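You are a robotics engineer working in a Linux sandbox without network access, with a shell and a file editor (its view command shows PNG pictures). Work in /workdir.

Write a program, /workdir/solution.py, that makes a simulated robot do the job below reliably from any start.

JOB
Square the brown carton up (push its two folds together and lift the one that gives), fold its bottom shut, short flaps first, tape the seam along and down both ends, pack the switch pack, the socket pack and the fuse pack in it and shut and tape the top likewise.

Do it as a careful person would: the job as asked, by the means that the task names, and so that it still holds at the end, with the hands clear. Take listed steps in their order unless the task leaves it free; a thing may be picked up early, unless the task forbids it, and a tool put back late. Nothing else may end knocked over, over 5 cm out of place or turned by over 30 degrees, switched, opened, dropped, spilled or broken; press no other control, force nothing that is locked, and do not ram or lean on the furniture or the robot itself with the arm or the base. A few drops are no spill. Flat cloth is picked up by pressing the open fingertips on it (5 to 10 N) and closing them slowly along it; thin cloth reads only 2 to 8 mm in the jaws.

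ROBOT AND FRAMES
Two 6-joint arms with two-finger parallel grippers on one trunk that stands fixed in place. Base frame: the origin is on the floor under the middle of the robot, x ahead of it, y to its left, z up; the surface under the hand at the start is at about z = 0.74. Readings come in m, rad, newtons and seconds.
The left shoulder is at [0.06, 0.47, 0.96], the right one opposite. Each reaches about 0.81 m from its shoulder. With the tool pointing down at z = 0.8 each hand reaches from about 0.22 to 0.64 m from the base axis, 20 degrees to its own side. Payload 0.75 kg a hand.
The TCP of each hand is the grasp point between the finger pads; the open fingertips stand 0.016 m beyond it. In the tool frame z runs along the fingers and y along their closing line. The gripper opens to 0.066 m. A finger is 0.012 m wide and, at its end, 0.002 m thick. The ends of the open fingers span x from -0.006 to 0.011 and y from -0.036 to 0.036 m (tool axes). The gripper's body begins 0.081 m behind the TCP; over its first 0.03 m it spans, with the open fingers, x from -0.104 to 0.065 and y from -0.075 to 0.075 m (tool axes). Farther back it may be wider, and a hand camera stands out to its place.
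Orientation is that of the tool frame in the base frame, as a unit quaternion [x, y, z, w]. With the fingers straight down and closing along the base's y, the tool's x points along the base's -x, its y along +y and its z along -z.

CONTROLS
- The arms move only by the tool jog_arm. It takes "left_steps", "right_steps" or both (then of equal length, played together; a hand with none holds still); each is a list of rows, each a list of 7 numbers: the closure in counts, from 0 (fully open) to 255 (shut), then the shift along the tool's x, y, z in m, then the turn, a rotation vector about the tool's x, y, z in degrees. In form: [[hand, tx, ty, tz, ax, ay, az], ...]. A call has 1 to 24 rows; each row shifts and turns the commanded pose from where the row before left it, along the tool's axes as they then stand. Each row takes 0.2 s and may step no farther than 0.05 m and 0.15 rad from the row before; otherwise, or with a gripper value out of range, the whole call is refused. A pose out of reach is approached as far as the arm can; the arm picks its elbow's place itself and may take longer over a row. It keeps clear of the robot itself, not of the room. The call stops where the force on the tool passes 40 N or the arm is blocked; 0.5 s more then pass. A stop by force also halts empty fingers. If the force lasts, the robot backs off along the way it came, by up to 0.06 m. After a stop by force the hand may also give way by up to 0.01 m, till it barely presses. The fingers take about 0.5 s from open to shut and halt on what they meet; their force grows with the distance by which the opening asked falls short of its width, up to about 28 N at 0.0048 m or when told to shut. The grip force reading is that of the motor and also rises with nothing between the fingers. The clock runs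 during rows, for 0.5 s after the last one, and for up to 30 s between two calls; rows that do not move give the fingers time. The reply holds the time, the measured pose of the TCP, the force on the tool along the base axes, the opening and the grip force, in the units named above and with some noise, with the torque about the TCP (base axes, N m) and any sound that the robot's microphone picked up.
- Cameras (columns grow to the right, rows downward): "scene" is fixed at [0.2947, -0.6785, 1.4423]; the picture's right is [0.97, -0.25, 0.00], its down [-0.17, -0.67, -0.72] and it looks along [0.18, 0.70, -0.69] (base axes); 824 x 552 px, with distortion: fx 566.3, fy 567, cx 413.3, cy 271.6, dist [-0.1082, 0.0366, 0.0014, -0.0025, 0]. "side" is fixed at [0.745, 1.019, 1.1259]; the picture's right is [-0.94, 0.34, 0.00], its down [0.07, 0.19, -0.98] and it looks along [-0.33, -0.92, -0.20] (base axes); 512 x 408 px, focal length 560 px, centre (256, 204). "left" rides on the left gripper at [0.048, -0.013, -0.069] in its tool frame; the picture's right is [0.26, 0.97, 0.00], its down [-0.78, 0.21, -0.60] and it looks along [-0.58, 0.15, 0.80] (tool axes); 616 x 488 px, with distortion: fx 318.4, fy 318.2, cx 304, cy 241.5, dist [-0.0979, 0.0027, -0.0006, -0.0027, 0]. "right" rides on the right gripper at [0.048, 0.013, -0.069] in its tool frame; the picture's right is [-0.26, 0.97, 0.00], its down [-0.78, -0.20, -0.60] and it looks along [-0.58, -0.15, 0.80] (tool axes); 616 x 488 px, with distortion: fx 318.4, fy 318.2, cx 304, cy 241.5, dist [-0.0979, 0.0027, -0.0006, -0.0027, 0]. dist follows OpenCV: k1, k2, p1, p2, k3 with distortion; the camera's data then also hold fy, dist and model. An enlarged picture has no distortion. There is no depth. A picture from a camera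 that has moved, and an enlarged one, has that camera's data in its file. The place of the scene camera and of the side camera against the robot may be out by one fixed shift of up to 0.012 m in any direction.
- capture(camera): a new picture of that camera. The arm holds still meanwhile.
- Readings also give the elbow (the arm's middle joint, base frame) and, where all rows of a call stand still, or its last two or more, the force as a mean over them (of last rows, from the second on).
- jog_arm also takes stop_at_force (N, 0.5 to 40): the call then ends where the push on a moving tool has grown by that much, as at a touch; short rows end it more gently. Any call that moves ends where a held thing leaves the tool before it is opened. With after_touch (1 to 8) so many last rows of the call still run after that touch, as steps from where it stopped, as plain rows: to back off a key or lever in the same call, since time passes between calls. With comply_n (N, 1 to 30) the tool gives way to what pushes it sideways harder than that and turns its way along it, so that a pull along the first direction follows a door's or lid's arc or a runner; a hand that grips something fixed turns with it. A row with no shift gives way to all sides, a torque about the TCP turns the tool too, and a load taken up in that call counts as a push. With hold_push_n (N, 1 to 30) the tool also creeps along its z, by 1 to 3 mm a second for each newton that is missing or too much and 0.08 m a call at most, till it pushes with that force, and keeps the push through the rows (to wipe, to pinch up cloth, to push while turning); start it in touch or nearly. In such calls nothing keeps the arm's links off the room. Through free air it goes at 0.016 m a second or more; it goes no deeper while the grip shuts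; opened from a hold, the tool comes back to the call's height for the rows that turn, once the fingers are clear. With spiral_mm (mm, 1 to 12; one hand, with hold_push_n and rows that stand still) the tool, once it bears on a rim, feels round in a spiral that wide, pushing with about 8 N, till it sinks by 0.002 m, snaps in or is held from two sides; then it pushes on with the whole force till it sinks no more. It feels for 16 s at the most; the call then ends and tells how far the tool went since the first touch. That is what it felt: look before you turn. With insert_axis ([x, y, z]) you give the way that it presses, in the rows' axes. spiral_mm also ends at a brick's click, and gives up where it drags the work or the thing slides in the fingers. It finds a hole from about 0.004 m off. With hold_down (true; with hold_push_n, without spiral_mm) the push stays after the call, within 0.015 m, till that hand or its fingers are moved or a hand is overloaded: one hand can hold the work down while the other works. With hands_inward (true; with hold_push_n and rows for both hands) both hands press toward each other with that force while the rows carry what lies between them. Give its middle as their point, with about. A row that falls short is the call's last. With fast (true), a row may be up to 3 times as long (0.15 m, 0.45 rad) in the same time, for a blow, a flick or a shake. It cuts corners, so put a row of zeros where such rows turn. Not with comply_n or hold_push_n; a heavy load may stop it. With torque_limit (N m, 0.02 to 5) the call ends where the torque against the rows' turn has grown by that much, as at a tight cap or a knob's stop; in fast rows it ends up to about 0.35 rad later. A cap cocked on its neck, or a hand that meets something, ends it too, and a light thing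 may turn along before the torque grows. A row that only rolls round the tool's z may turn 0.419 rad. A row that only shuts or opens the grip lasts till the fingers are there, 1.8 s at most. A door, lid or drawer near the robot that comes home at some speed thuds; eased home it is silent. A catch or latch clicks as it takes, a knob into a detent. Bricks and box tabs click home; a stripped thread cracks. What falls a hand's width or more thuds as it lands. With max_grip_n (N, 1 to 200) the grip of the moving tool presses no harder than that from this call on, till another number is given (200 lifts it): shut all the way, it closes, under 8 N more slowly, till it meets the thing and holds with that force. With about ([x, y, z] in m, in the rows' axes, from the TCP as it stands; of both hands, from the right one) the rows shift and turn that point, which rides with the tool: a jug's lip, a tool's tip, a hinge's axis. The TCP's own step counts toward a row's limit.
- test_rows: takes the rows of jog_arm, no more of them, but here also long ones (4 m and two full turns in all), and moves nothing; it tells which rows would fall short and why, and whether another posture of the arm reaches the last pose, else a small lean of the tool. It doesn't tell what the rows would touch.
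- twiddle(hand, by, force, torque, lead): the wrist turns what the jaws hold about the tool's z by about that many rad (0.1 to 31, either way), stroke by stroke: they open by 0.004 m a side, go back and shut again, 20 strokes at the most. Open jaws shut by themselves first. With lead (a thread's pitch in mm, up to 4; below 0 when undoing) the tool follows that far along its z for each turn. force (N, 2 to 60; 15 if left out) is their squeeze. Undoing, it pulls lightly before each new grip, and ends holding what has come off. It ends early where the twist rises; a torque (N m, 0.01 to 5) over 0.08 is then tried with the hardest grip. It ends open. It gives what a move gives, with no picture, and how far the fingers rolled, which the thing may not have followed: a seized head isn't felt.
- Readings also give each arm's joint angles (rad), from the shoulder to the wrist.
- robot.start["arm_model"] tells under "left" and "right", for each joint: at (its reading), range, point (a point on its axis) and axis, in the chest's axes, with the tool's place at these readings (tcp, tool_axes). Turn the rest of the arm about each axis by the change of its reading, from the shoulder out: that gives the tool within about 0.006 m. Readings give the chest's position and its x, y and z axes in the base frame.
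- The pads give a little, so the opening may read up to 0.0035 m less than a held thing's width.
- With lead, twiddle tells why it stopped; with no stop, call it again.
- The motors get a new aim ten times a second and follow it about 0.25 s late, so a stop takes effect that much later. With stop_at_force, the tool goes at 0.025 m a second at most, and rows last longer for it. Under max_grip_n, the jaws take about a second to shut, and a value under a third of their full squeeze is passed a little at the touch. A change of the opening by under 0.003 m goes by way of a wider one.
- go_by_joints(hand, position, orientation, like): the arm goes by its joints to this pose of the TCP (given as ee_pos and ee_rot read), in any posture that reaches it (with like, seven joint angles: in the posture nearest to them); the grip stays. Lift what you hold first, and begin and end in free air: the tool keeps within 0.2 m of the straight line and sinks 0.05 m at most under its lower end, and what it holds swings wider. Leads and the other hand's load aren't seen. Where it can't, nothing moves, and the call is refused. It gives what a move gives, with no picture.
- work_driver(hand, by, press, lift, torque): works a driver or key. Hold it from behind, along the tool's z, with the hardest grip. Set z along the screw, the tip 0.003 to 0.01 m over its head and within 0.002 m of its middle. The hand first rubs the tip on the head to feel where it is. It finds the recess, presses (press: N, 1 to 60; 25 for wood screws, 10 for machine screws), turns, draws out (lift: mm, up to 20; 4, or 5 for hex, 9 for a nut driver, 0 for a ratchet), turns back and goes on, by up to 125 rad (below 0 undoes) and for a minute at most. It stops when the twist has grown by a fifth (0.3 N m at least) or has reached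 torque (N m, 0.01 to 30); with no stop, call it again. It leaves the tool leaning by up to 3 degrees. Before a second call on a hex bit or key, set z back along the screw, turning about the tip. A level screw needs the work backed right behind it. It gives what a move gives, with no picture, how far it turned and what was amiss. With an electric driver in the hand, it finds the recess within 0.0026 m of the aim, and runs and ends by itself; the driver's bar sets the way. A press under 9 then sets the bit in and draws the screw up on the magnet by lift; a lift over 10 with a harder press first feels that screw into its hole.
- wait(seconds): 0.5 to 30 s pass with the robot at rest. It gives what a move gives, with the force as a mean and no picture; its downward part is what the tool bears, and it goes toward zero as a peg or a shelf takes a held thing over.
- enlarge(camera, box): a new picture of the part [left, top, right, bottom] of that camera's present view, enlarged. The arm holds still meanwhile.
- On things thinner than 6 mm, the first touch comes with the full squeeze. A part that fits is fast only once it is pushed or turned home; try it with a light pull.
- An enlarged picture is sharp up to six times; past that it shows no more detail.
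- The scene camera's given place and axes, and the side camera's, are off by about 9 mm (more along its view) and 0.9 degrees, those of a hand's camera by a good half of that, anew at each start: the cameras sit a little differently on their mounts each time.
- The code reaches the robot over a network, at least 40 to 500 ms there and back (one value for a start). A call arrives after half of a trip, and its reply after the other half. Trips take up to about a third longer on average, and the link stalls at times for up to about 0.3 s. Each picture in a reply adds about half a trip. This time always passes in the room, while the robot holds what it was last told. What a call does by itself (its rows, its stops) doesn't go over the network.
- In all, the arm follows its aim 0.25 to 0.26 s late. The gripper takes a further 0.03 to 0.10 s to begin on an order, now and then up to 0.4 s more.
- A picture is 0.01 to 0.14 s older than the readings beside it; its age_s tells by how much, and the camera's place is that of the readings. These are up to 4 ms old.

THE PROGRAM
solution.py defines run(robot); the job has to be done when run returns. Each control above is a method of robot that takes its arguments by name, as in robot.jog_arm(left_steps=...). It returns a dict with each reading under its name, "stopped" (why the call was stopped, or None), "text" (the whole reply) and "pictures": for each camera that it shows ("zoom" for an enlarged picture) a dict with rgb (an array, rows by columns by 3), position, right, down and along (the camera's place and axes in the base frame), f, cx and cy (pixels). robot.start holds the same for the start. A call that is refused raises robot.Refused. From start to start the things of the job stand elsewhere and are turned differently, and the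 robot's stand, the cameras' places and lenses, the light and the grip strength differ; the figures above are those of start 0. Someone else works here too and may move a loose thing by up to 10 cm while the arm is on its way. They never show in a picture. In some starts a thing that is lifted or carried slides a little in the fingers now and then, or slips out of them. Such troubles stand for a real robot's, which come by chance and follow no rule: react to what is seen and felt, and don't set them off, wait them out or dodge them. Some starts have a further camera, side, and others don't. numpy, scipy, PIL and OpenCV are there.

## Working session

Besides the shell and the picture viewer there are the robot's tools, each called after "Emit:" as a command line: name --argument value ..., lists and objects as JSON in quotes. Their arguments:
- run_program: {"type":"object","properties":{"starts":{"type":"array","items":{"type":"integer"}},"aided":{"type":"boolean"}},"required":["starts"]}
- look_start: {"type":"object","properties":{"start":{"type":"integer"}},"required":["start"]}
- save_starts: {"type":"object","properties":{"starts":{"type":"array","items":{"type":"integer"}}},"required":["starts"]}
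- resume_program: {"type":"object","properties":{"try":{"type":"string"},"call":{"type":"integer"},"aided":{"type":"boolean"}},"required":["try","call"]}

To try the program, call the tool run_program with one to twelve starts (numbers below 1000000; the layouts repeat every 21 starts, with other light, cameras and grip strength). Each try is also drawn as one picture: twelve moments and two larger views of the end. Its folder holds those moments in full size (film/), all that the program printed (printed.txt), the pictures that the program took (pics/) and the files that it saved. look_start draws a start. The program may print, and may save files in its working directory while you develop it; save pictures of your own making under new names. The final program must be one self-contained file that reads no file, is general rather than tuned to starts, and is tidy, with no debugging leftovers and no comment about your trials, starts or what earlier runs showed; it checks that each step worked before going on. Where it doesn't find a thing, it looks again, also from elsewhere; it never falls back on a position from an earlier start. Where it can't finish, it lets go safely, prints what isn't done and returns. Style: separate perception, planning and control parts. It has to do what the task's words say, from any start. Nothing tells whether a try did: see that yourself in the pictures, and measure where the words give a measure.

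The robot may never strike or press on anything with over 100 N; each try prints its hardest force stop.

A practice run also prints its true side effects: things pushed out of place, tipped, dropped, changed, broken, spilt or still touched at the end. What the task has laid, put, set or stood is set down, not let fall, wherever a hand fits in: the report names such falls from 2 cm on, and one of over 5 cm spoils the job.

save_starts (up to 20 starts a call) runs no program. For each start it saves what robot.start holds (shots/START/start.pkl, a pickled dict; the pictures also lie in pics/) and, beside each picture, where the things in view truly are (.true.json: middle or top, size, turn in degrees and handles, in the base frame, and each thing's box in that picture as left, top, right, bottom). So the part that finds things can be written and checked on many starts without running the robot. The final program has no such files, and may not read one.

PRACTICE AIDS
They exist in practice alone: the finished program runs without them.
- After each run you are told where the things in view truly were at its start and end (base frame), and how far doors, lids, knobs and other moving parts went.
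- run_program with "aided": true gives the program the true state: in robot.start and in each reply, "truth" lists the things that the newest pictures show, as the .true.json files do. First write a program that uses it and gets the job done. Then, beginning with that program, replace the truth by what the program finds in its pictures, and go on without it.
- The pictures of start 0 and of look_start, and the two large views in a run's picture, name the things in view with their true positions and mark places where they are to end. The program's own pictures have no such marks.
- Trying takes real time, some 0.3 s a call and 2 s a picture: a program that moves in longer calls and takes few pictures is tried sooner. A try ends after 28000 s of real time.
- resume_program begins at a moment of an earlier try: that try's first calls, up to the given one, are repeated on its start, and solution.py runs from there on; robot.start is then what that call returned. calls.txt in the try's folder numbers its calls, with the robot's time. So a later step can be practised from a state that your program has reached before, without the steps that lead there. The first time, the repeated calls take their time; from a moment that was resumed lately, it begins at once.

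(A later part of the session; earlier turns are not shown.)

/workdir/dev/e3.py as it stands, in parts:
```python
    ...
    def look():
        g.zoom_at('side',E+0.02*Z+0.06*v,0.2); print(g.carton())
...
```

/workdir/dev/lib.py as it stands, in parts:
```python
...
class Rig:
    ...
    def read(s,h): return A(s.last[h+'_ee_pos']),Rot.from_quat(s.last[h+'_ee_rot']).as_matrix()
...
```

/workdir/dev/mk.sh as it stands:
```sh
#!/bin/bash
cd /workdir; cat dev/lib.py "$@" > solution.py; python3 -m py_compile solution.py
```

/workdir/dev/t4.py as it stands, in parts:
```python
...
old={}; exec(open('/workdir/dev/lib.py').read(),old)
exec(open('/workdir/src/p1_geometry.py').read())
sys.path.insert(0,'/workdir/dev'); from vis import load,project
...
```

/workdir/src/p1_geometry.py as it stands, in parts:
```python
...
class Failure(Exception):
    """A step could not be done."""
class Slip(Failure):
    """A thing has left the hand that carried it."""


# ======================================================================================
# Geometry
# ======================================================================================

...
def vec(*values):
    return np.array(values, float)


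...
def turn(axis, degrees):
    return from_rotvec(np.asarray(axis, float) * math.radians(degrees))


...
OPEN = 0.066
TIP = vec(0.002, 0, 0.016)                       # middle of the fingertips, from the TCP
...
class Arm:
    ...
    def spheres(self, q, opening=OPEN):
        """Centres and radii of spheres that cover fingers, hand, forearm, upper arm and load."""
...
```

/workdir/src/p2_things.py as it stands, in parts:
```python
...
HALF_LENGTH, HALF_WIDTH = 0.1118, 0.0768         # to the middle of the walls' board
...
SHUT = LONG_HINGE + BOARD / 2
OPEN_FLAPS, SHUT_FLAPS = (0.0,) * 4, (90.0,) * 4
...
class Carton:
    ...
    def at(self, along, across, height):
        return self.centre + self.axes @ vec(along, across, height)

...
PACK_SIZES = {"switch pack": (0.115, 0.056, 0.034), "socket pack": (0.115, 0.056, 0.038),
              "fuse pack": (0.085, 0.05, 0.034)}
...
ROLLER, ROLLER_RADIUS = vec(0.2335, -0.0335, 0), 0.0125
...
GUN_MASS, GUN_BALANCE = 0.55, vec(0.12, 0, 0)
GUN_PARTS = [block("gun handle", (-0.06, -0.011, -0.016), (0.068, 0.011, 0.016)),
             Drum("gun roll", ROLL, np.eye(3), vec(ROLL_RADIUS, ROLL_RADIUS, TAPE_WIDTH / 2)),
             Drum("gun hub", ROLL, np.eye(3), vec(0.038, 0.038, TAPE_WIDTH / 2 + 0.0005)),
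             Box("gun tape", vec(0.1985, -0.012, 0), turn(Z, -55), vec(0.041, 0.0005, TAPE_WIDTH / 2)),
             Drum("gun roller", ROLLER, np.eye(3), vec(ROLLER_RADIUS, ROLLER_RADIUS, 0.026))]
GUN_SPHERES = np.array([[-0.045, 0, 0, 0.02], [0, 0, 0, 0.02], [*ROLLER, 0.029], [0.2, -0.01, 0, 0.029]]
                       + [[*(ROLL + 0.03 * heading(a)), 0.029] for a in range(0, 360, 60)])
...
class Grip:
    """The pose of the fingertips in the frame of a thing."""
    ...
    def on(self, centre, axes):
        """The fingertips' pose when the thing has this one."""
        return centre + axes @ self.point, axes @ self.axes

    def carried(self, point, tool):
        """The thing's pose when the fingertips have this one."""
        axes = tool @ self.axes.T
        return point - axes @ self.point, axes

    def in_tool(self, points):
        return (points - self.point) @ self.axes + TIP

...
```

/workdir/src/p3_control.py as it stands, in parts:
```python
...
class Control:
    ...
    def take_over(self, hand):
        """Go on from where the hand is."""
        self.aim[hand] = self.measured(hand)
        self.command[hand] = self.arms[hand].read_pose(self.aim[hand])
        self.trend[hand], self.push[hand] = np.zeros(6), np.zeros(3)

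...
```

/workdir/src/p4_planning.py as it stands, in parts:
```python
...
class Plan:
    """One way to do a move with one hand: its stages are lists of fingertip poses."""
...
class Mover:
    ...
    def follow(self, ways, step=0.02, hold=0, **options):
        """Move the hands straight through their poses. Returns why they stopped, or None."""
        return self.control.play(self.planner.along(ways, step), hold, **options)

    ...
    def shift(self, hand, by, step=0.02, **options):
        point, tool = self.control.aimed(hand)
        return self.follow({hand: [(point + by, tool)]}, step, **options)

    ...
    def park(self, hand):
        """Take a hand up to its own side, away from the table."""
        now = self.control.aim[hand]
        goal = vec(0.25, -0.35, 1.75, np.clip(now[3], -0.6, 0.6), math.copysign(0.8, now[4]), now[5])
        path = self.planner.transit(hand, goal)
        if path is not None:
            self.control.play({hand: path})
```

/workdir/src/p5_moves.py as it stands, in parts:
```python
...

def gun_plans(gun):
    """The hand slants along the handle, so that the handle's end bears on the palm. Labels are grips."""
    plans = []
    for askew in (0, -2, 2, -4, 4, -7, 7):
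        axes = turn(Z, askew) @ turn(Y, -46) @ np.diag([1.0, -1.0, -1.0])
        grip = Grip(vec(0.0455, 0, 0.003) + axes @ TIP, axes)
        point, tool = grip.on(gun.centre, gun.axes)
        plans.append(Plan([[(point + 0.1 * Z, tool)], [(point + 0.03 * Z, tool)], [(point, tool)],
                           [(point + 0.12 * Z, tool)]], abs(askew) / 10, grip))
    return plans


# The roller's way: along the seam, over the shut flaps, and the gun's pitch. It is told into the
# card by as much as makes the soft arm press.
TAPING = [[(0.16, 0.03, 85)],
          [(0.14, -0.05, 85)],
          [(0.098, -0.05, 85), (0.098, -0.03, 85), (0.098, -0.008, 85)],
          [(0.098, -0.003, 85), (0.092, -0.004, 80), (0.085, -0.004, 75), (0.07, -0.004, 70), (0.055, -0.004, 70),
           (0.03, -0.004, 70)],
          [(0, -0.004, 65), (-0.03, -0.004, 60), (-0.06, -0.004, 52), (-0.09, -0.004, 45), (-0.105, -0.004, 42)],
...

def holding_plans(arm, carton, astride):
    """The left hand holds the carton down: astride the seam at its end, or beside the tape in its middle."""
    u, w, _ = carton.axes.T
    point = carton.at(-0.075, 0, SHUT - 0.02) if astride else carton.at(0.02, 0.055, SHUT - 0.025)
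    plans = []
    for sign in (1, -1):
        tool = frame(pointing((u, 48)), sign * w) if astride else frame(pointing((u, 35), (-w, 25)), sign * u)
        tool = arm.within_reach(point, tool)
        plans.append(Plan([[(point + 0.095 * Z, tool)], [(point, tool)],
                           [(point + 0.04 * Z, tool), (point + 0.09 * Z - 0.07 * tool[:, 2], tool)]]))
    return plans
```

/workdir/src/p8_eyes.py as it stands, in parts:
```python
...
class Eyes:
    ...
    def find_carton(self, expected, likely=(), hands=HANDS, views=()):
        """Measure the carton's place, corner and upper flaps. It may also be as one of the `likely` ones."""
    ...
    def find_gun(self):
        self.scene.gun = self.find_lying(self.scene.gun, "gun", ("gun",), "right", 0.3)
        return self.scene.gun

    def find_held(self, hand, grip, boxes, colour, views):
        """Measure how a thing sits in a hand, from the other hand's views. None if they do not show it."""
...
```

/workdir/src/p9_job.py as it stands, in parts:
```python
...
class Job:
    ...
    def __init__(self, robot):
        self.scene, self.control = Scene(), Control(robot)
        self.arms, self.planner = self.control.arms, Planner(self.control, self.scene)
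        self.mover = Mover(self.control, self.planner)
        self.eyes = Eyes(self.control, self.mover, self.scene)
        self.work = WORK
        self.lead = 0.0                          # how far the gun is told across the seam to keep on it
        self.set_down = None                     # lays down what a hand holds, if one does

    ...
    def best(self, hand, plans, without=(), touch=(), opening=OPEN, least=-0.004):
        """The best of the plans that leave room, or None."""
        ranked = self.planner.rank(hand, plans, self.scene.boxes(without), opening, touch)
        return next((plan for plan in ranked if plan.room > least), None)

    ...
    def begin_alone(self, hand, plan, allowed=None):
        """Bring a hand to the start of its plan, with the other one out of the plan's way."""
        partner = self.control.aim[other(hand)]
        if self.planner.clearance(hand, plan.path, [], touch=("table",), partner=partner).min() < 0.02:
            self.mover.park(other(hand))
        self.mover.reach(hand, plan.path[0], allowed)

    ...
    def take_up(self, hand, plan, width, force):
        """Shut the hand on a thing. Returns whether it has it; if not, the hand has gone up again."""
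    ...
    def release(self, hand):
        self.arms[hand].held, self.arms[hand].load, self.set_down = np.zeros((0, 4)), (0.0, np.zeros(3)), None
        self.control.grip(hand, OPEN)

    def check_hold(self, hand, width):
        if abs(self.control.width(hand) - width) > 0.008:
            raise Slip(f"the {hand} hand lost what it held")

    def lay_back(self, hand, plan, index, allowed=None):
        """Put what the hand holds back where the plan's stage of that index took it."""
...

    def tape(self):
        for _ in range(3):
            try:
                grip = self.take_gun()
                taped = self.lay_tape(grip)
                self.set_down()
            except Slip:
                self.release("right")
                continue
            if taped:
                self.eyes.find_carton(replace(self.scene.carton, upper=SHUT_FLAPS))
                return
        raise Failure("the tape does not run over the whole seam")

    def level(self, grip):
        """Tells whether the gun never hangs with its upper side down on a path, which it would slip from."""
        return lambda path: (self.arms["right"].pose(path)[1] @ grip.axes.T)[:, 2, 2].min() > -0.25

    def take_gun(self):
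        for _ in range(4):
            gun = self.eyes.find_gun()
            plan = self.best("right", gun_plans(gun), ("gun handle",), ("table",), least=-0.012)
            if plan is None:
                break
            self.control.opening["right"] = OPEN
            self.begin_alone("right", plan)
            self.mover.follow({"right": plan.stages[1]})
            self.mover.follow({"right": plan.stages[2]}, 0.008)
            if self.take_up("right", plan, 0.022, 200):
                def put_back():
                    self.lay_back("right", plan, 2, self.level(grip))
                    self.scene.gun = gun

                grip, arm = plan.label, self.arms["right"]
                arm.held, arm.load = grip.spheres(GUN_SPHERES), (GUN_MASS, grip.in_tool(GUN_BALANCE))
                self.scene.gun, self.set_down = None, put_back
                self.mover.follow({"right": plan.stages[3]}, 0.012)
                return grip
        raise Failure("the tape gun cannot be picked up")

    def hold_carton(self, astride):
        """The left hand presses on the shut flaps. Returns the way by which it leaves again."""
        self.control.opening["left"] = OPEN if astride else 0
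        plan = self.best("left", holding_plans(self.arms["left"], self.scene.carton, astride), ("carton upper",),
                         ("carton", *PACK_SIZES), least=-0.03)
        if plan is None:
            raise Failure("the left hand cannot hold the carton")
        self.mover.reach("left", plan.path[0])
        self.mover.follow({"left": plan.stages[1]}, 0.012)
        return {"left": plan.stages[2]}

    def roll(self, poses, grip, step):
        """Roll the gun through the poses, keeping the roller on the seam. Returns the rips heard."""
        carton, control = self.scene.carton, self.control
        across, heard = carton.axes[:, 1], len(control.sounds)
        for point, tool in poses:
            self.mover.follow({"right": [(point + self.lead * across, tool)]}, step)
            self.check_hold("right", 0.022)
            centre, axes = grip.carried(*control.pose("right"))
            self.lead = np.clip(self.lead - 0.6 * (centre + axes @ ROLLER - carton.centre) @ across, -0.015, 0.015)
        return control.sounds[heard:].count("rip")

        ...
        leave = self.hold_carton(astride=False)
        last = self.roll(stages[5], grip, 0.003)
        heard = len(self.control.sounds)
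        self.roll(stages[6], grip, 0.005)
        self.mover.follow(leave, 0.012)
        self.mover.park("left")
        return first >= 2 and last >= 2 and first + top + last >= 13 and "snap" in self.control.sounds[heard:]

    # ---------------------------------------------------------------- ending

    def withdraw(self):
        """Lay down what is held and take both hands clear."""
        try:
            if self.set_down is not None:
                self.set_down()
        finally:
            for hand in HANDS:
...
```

View /workdir/v/a.png

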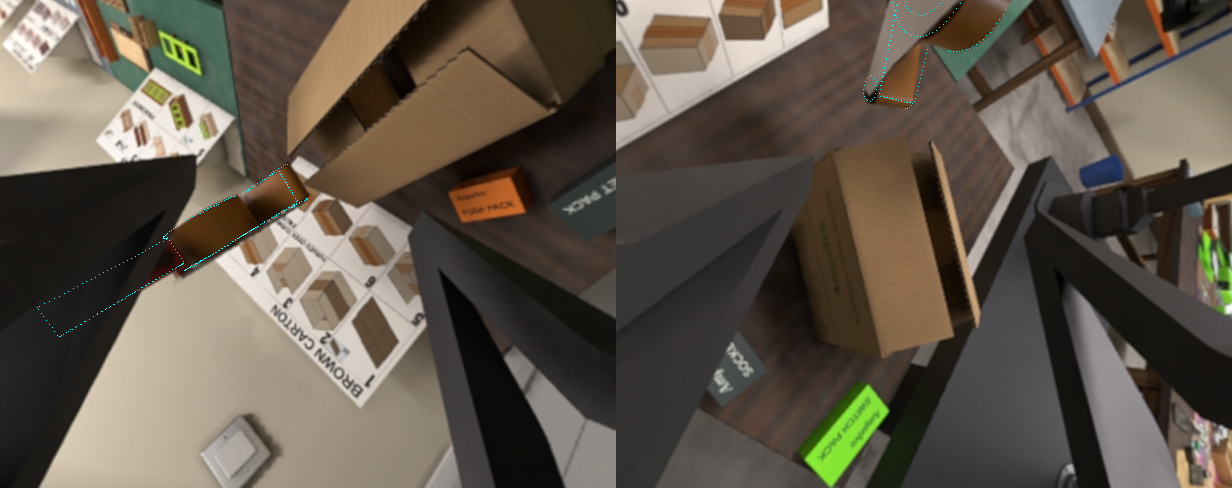

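```bash
cd /workdir; python3 - <<'E'
p='src/p5_moves.py'; s=open(p).read()
old=s[s.index("TAPING = [["):s.index("def holding_plans")]
new='''TAPING = {"ready": [(0.16, 0.03, 85)],
          "beside": [(0.14, -0.052, 85)] * 2,
          "up": [(0.1, -0.052, 85), (0.1, -0.03, 85), (0.1, -0.008, 85), (0.102, 0.002, 85)],
          "over": [(0.103, 0.009, 85)],
          "on": [(0.1, 0.003, 83), (0.085, 0.003, 77), (0.07, 0.002, 72), (0.05, 0.002, 70), (0.03, 0.002, 70)],
          "along": [(0, 0.001, 65), (-0.03, 0, 60), (-0.06, -0.001, 52), (-0.09, -0.003, 45), (-0.105, -0.003, 42)],
          "down": [(-0.116, -0.001, 40), (-0.12, -0.01, 38), (-0.105, -0.02, 36), (-0.1, -0.03, 35), (-0.1, -0.045, 35),
                   (-0.1, -0.06, 35)],
          "cut": [(-0.11, -0.06, 62), (-0.155, -0.045, 62), (-0.15, 0.08, 72)]}


def taping_plan(carton, grip):
    """The stages are those of TAPING."""
    def pose(along, height, pitch):
        axes = carton.axes @ turn(Y, pitch) @ turn(X, 90)
        return grip.on(carton.at(along, 0, SHUT + height) - axes @ ROLLER, axes)
    return Plan([[pose(*step) for step in stage] for stage in TAPING.values()])


'''
s=s.replace(old,new)
open(p,'w').write(s)
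p='src/p9_job.py'; s=open(p).read()
old=s[s.index("    def tape(self):"):s.index("    def level(self")]
new='''    def tape(self):
        home = self.eyes.find_gun()
        for _ in range(4):
            try:
                grip = self.take_gun(home)
                taped = self.lay_tape(grip) or self.lay_tape(grip)
                self.set_down()
            except Slip:
                self.release("right")
                self.scene.gun, taped = home, False
            shut = replace(self.scene.carton, upper=SHUT_FLAPS)
            if min(self.eyes.find_carton(shut, [replace(shut, upper=(90, 90, 52, 52))]).upper[2:]) > 80 and taped:
                return
            self.eyes.find_gun()
        raise Failure("the tape does not run over the whole seam")

'''
s=s.replace(old,new)
old=s[s.index("    def take_gun(self):"):s.index("    def hold_carton")]
new='''    def take_gun(self, home):
        """Pick the gun up. Returns the grip."""
        for _ in range(4):
            plan = self.best("right", gun_plans(self.scene.gun), ("gun handle",), ("table",), least=-0.012)
            if plan is None:
                break
            self.control.opening["right"] = OPEN
            self.begin_alone("right", plan)
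            self.mover.follow({"right": plan.stages[1]})
            self.mover.follow({"right": plan.stages[2]}, 0.008)
            if self.take_up("right", plan, 0.022, 200):
                def put_back():
                    self.lay_back("right", back, 2, self.level(grip))
                    self.scene.gun = home

                grip, arm = plan.label, self.arms["right"]
                back = self.best("right", gun_plans(home, grip), ("gun",), ("table",), least=-0.012) or plan
                arm.held, arm.load = grip.spheres(GUN_SPHERES), (GUN_MASS, grip.in_tool(GUN_BALANCE))
                self.scene.gun, self.set_down = None, put_back
                self.mover.follow({"right": plan.stages[3]}, 0.012)
                self.check_hold("right", 0.022)
                return grip
            self.eyes.find_gun()
        raise Failure("the tape gun cannot be picked up")

'''
s=s.replace(old,new)
old=s[s.index("    def roll(self"):s.index("    # ---------------------------------------------------------------- ending")]
new='''    def roller(self, grip, pose):
        """The roller's place along the seam, across it and over it, when the fingertips have that pose."""
        carton, (centre, axes) = self.scene.carton, grip.carried(*pose)
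        return (centre + axes @ ROLLER - carton.at(0, 0, SHUT)) @ carton.axes

    def roll(self, poses, grip, step=0.004):
        """Roll the gun through the poses, keeping the roller on the seam. Returns the rips heard."""
        control, heard = self.control, len(self.control.sounds)
        for point, tool in poses:
            stopped = self.mover.follow({"right": [(point + self.scene.carton.axes @ self.lead, tool)]}, step)
            self.check_hold("right", 0.022)
            along, across, _ = self.roller(grip, control.pose("right"))
            if stopped or abs(along - self.roller(grip, (point, tool))[0]) > 0.036:
                raise Snag("the gun is held up")
            self.lead[1] = np.clip(self.lead[1] - 0.6 * across, -0.015, 0.015)
        return control.sounds[heard:].count("rip")

    def lay_tape(self, grip):
        """Bring the gun to the seam, see how it sits and run a strip. Returns whether all of the strip took."""
        scene, eyes = self.scene, self.eyes
        plan = self.best("right", [taping_plan(scene.carton, grip)], ("carton", *PACK_SIZES), ("table",), 0.022, -0.02)
        if plan is None:
            raise Failure("the gun cannot reach the seam")
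        self.begin_alone("right", plan, self.level(grip))
        self.check_hold("right", 0.022)
        views = []
        for slope in (30, 50):
            views += eyes.look(["left"], scene.carton.at(0.12, 0, SHUT + 0.06), 0.38, slope, views)
        grip = eyes.find_held("right", grip, GUN_PARTS, "gun", views) or grip
        carton = eyes.find_carton(scene.carton, [replace(scene.carton, upper=(90, 90, 52, 52))], ["left"], views)
        self.hold_carton(astride=True)
        try:
            return self.run_strip(dict(zip(TAPING, taping_plan(carton, grip).stages)), grip)
        except Snag:
            along, _, height = self.roller(grip, self.control.pose("right"))
            self.control.take_over("right")
            self.mover.shift("right", 0.1 * along * carton.axes[:, 0] + 0.01 * Z, 0.005)
            self.mover.shift("right", (0.1 - height) * Z, 0.01)
            return False
        finally:
            self.let_go_of_carton()

    def run_strip(self, way, grip):
        """Up one end, along the seam and down the other end. The tape rips off its roll wherever it takes."""
        self.lead = np.zeros(3)
        self.roll(way["beside"], grip, 0.015)
        first = self.roll(way["up"] + way["over"], grip)
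        while self.roller(grip, self.control.pose("right"))[0] > HALF_LENGTH + 0.003 and self.lead[2] < 0.012:
            self.lead[2] += 0.003
            first += self.roll(way["over"], grip)
        self.lead[2] = max(self.lead[2] - 0.003, 0)
        top = self.roll(way["on"], grip)
        if top < 2:
            raise Snag("the tape does not take")
        self.scene.carton = replace(self.scene.carton, upper=SHUT_FLAPS)
        self.let_go_of_carton()
        top += self.roll(way["along"], grip)
        self.hold_carton(astride=False)
        last = self.roll(way["down"], grip, 0.003)
        heard = len(self.control.sounds)
        self.roll(way["cut"], grip, 0.005)
        return first >= 2 and last >= 2 and first + top + last >= 13 and "snap" in self.control.sounds[heard:]

'''
s=s.replace(old,new)
s=s.replace('''        """The left hand presses on the shut flaps. Returns the way by which it leaves again."""''','''        """The left hand presses on the shut flaps."""''')
s=s.replace('''        return {"left": plan.stages[2]}
''','''        self.way_off = plan.stages[2]

    def let_go_of_carton(self):
        if self.way_off:
            self.mover.follow({"left": self.way_off}, 0.012)
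            self.mover.park("left")
        self.way_off = None
''')
s=s.replace('''        self.lead = 0.0                          # how far the gun is told across the seam to keep on it
''','''        self.lead = np.zeros(3)                  # how far the gun is told off its way to keep on it
        self.way_off = None                      # by which the left hand leaves the carton, while it holds it
''')
open(p,'w').write(s)
p='src/p1_geometry.py'; s=open(p).read()
s=s.replace('''    """A thing has left the hand that carried it."""
''','''    """A thing has left the hand that carried it."""


class Snag(Failure):
    """A tool does not get on with its work."""
''')
open(p,'w').write(s)
p='src/p5_moves.py'; s=open(p).read()
old=s[s.index("def gun_plans"):s.index("# The roller's way")]
new='''def gun_plans(gun, given=None):
    """The hand slants along the handle, so that the handle's end bears on the palm. Labels are grips."""
    plans = []
    for askew in (0, -2, 2, -4, 4, -7, 7):
        axes = turn(Z, askew) @ turn(Y, -46) @ np.diag([1.0, -1.0, -1.0])
        grip = given or Grip(vec(0.0455, 0, 0.003) + axes @ TIP, axes)
        point, tool = grip.on(gun.centre, gun.axes)
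        plans.append(Plan([[(point + 0.1 * Z, tool)], [(point + 0.03 * Z, tool)], [(point, tool)],
                           [(point + 0.12 * Z, tool)]], abs(askew) / 10, grip))
    return plans


'''
s=s.replace(old,new)
open(p,'w').write(s)
E
grep -n "take_over" src/p3_control.py | head; sed -n 1,175p src/p6_views.py
```

```text
25:            self.take_over(hand)
42:    def take_over(self, hand):
103:                    self.take_over(hand)
122:            self.take_over(hand)


# ======================================================================================
# Perception: pictures and calibration
# ======================================================================================

# Postures from which the hands' cameras see the whole table, with every joint at varied angles.
SURVEY = {"left": [[0.98, 0.21, 1.71, 0.06, 0.7, 0.44], [1.07, 0.31, 1.73, -0.96, 1.09, -0.72],
                   [0.69, 0.6, 0.96, 0.1, 1.83, 0.34], [0.73, 0.56, 0.76, 0.4, 1.69, 0.68],
                   [0.18, 0.27, 1.29, 0.52, 1.68, -0.55], [-0.28, 0.15, 1.93, 1.02, 1.55, 0.06],
                   [-0.01, 0.01, 2.05, -2.33, -1.43, 2.46], [0.91, 0.62, 0.8, 2.78, -1.47, 1.74]],
          "right": [[0.78, 0.22, 1.46, 0.11, 1.36, 0.47], [1.09, 0.4, 1.48, -0.61, 1.69, 0.55],
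                    [1.11, 0.19, 1.92, -0.84, 1.3, -0.51], [1.2, 0.31, 1.11, -0.61, 1.77, -2.16],
                    [1.05, 0.76, 0.88, -0.85, 1.96, -1.43], [0.41, 0.41, 0.94, -0.43, 1.99, -1.66],
                    [-0.04, 0.1, 1.55, 0.58, 1.58, -0.42], [-0.24, 0.05, 1.86, -2.14, -1.45, -2.33]]}
FINGER_OUTLINE = np.array([[x, y, z] for xs, ys, z in (((-0.003, 0.008), (0, 0.003), 0.016),
                                                       ((-0.047, 0.021), (0.012, 0.042), -0.056))
                           for x in xs for y in ys])
BALL = unit([point for point in itertools.product((-1, 0, 1), repeat=3) if any(point)])


def camera_pose(picture):
    return np.array(picture["position"]), np.column_stack([picture[key] for key in ("right", "down", "along")])


def given_mount(reading, hand):
    """The place of a hand's camera in the tool's frame, as the robot gives it."""
    position, axes = camera_pose(reading["pictures"][hand])
    tool = Rotation.from_quat(reading[hand + "_ee_rot"]).as_matrix()
    return tool.T @ (position - reading[hand + "_ee_pos"]), from_rotvec(to_rotvec(tool.T @ axes))


class View:
    """A picture from a hand's camera, freed of distortion. `free` is false where it shows the robot."""

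    def __init__(self, picture, hand, mount, arms, postures, openings):
        self.arms, self.hand, self.postures, self.openings = arms, hand, dict(postures), dict(openings)
        self.f, self.middle = picture["f"], vec(picture["cx"], picture["cy"])
        pinhole = np.array([[self.f, 0, self.middle[0]], [0, self.f, self.middle[1]], [0, 0, 1]])
        lens = pinhole + np.diag([0, picture.get("fy", self.f) - self.f, 0])
        self.rgb = cv2.undistort(np.ascontiguousarray(picture["rgb"][..., :3]), lens,
                                 np.array(picture.get("dist", [0.0] * 5)), None, pinhole)
        position, axes = camera_pose(picture)
        tool = from_rotvec(to_rotvec(axes)) @ mount[1].T
        fine = arms[hand].read_joints(position - tool @ mount[0], tool, postures[hand][4] < 0)
        if np.abs(fine - postures[hand]).max() < 0.015:
            self.postures[hand] = fine
        self.place()

    def place(self):
        """Work out the camera's pose and the robot's outline from the arms' present calibration."""
        arm = self.arms[self.hand]
        point, tool = arm.pose(self.postures[self.hand], at=np.zeros(3))
        self.position, self.axes = point + tool @ arm.camera[0], tool @ arm.camera[1]
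        hidden = np.zeros(self.rgb.shape[:2], np.uint8)
        for side in (1, -1):
            finger = (FINGER_OUTLINE + self.openings[self.hand] / 2 * Y) * vec(1, side, 1)
            self.paint(hidden, point + finger @ tool.T)
        partner = other(self.hand)
        centres, radii = self.arms[partner].spheres(self.postures[partner], self.openings[partner])
        first = FINGERS + len(BODY_SPHERES)
        for k, (centre, radius) in enumerate(zip(centres, radii + 0.012)):
            if not first <= k < first + len(self.arms[partner].held):
                self.paint(hidden, centre + radius * BALL)
        self.free = cv2.dilate(hidden, np.ones((11, 11), np.uint8)) == 0

    def paint(self, image, points, scale=1.0):
        """Fill in the outline of a convex body, in an image of that scale."""
        if ((points - self.position) @ self.axes[:, 2]).max() > 0.01:
            pixels = (np.clip(self.project(points), -9999, 9999) + 0.5) * scale - 0.5
            cv2.fillConvexPoly(image, cv2.convexHull(np.round(16 * pixels).astype(np.int32)), 1, shift=4)

    def rays(self, pixels):
        flat = (pixels - self.middle) / self.f
        return np.concatenate([flat, np.ones_like(flat[..., :1])], -1) @ self.axes.T

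    def project(self, points):
        """Pixels of points; those behind the camera land far outside the picture."""
        local = (points - self.position) @ self.axes
        return self.middle + self.f * local[..., :2] / np.maximum(local[..., 2:], 0.005)

    def sample(self, image, pixels):
        """An image's values at pixels (rows by columns by 2), 0 outside of it."""
        return cv2.remap(image, np.clip(pixels, -9, 9999).astype(np.float32), None, cv2.INTER_LINEAR)


def match_views(views):
    """Pairs of features: the indices of the two views, and the two rays in their cameras' axes."""
    sift, features, pairs = cv2.SIFT_create(1200, contrastThreshold=0.015), [], []
    for view in views:
        free = ndimage.binary_erosion(view.free, iterations=4).astype(np.uint8)
        keys, codes = sift.detectAndCompute(cv2.cvtColor(view.rgb, cv2.COLOR_RGB2GRAY), free)
        if len(keys) < 20:
            features.append(None)
            continue
        flat = (np.array([key.pt for key in keys]) - 0.25 - view.middle) / view.f
        features.append((np.c_[flat, np.ones(len(flat))], np.sqrt(codes / codes.sum(1, keepdims=True))))
    for i, j in itertools.combinations([k for k, own in enumerate(features) if own is not None], 2):
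        likeness = features[i][1] @ features[j][1].T
        best = likeness.argmax(1)
        rows = np.arange(len(best))
        nearest = likeness[rows, best]
        mutual = nearest >= likeness.max(0)[best]
        likeness[rows, best] = 0
        good = mutual & (1 - nearest < 0.6 * (1 - likeness.max(1)))
        if good.sum() < 12:
            continue
        a, b = features[i][0][good], features[j][0][best[good]]
        _, agree = cv2.findEssentialMat(a[:, :2], b[:, :2], np.eye(3), cv2.RANSAC, 0.99, 1.2 / views[i].f, 300)
        if agree is not None and np.count_nonzero(agree) >= 12:
            chosen = np.random.default_rng(0).permutation(np.flatnonzero(agree))[:60]
            pairs += [(i, j, a[k], b[k]) for k in chosen]
    if len(pairs) < 100:
        raise Failure("the pictures have too little in common to calibrate the arms")
    return [np.array(column) for column in zip(*pairs)]


def softened(misses, scale, weights=1.0):
    """Residuals whose squares grow only slowly for misses beyond the scale."""
    return np.sign(misses) * scale * np.sqrt(weights * np.log1p((misses / scale) ** 2))


class Calibration:
    """Joint offsets, arm seats and camera mounts under which the rays of matched features meet."""

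    SPREAD = np.tile(np.r_[[0.05] * 6, [0.005] * 3, [0.01] * 2, [0.004] * 3, [0.007] * 3], 2)

    def __init__(self, views, mounts):
        self.views, self.mounts = views, mounts
        self.first, self.second, *self.rays = match_views(views)
        self.values = np.zeros(len(self.SPREAD))
        for scale in (12, 3, 1):
            self.values = least_squares(self.residuals, self.values, x_scale=self.SPREAD, max_nfev=12,
                                        args=(scale,)).x
        self.adopt(self.values)

    def apply(self, values):
        for hand, own in zip(HANDS, values.reshape(2, -1)):
            arm, views = self.views[0].arms[hand], [view for view in self.views if view.hand == hand]
            arm.offsets, arm.seat = own[:6], (own[6:9], from_rotvec([*own[9:11], 0]))
            arm.camera = self.mounts[hand][0] + own[11:14], from_rotvec(own[14:]) @ self.mounts[hand][1]
            poses = arm.pose(np.array([view.postures[hand] for view in views]), at=arm.camera[0])
            for view, position, tool in zip(views, *poses):
                view.position, view.axes = position, tool @ arm.camera[1]

    def adopt(self, values):
        self.values = values
        self.apply(values)
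        for view in self.views:
            view.place()

    def ray_pairs(self):
        positions, axes = (np.array(own) for own in zip(*((view.position, view.axes) for view in self.views)))
        a, b = (np.einsum("nij,nj->ni", axes[index], rays) for index, rays in zip((self.first, self.second), self.rays))
        return positions[self.first], positions[self.second] - positions[self.first], a, b

    def misses(self):
        """By how many pixels the rays of each pair miss each other."""
        _, base, a, b = self.ray_pairs()
        across_a, across_b = np.cross(base, a), np.cross(base, b)
        return self.views[0].f * (across_a * b).sum(1) / np.sqrt((across_a ** 2 + across_b ** 2).sum(1))

    def residuals(self, values, scale=1.0):
        self.apply(values)
        return np.r_[softened(self.misses(), scale, 0.5), 2 * values / self.SPREAD]

    def points(self):
        """Where the rays meet."""
        origin, base, a, b = self.ray_pairs()
        normal = np.cross(a, b)
        depth = (np.cross(base, b) * normal).sum(1) / np.maximum((normal ** 2).sum(1), 1e-9)
        sound = (np.abs(self.misses()) < 1) & (depth > 0.1) & (np.linalg.norm(normal, axis=1) > 0.15)
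        return (origin + depth[:, None] * a)[sound]
```

```bash
cd /workdir && wc -l src/*.py && cat src/mk.sh dev/go.sh
```

```text
   307 src/p1_geometry.py
   193 src/p2_things.py
   135 src/p3_control.py
   263 src/p4_planning.py
   359 src/p5_moves.py
   173 src/p6_views.py
   171 src/p7_fitting.py
   203 src/p8_eyes.py
   520 src/p9_job.py
  2324 total
#!/bin/sh
# mk.sh [dev files...]: build solution.py from the parts, with optional development files appended
cd /workdir && cat src/p[1-9]_*.py "$@" > solution.py && python3 -m py_compile solution.py
#!/bin/sh
# go.sh [run K] [NAME=value ...]: build with the shim, optionally resuming at step K of a run
cd /workdir; python3 - "$@" <<'P'
import sys,base64,zlib,pickle,glob
a=[x for x in sys.argv[1:] if '=' not in x]; o=''
if a:
    d=glob.glob(f'runs/{a[0]}*')[0]; b=open(f'{d}/state{a[1]}.pkl','rb').read(); o+='RESUME=%r\n'%base64.b64encode(zlib.compress(b)); print('resume',d,'call',pickle.loads(b)['n'])
o+=''.join(x+'\n' for x in sys.argv[1:] if '=' in x)
open('/tmp/opts.py','w').write(o)
P
src/mk.sh dev/aid.py $X /tmp/opts.py
```

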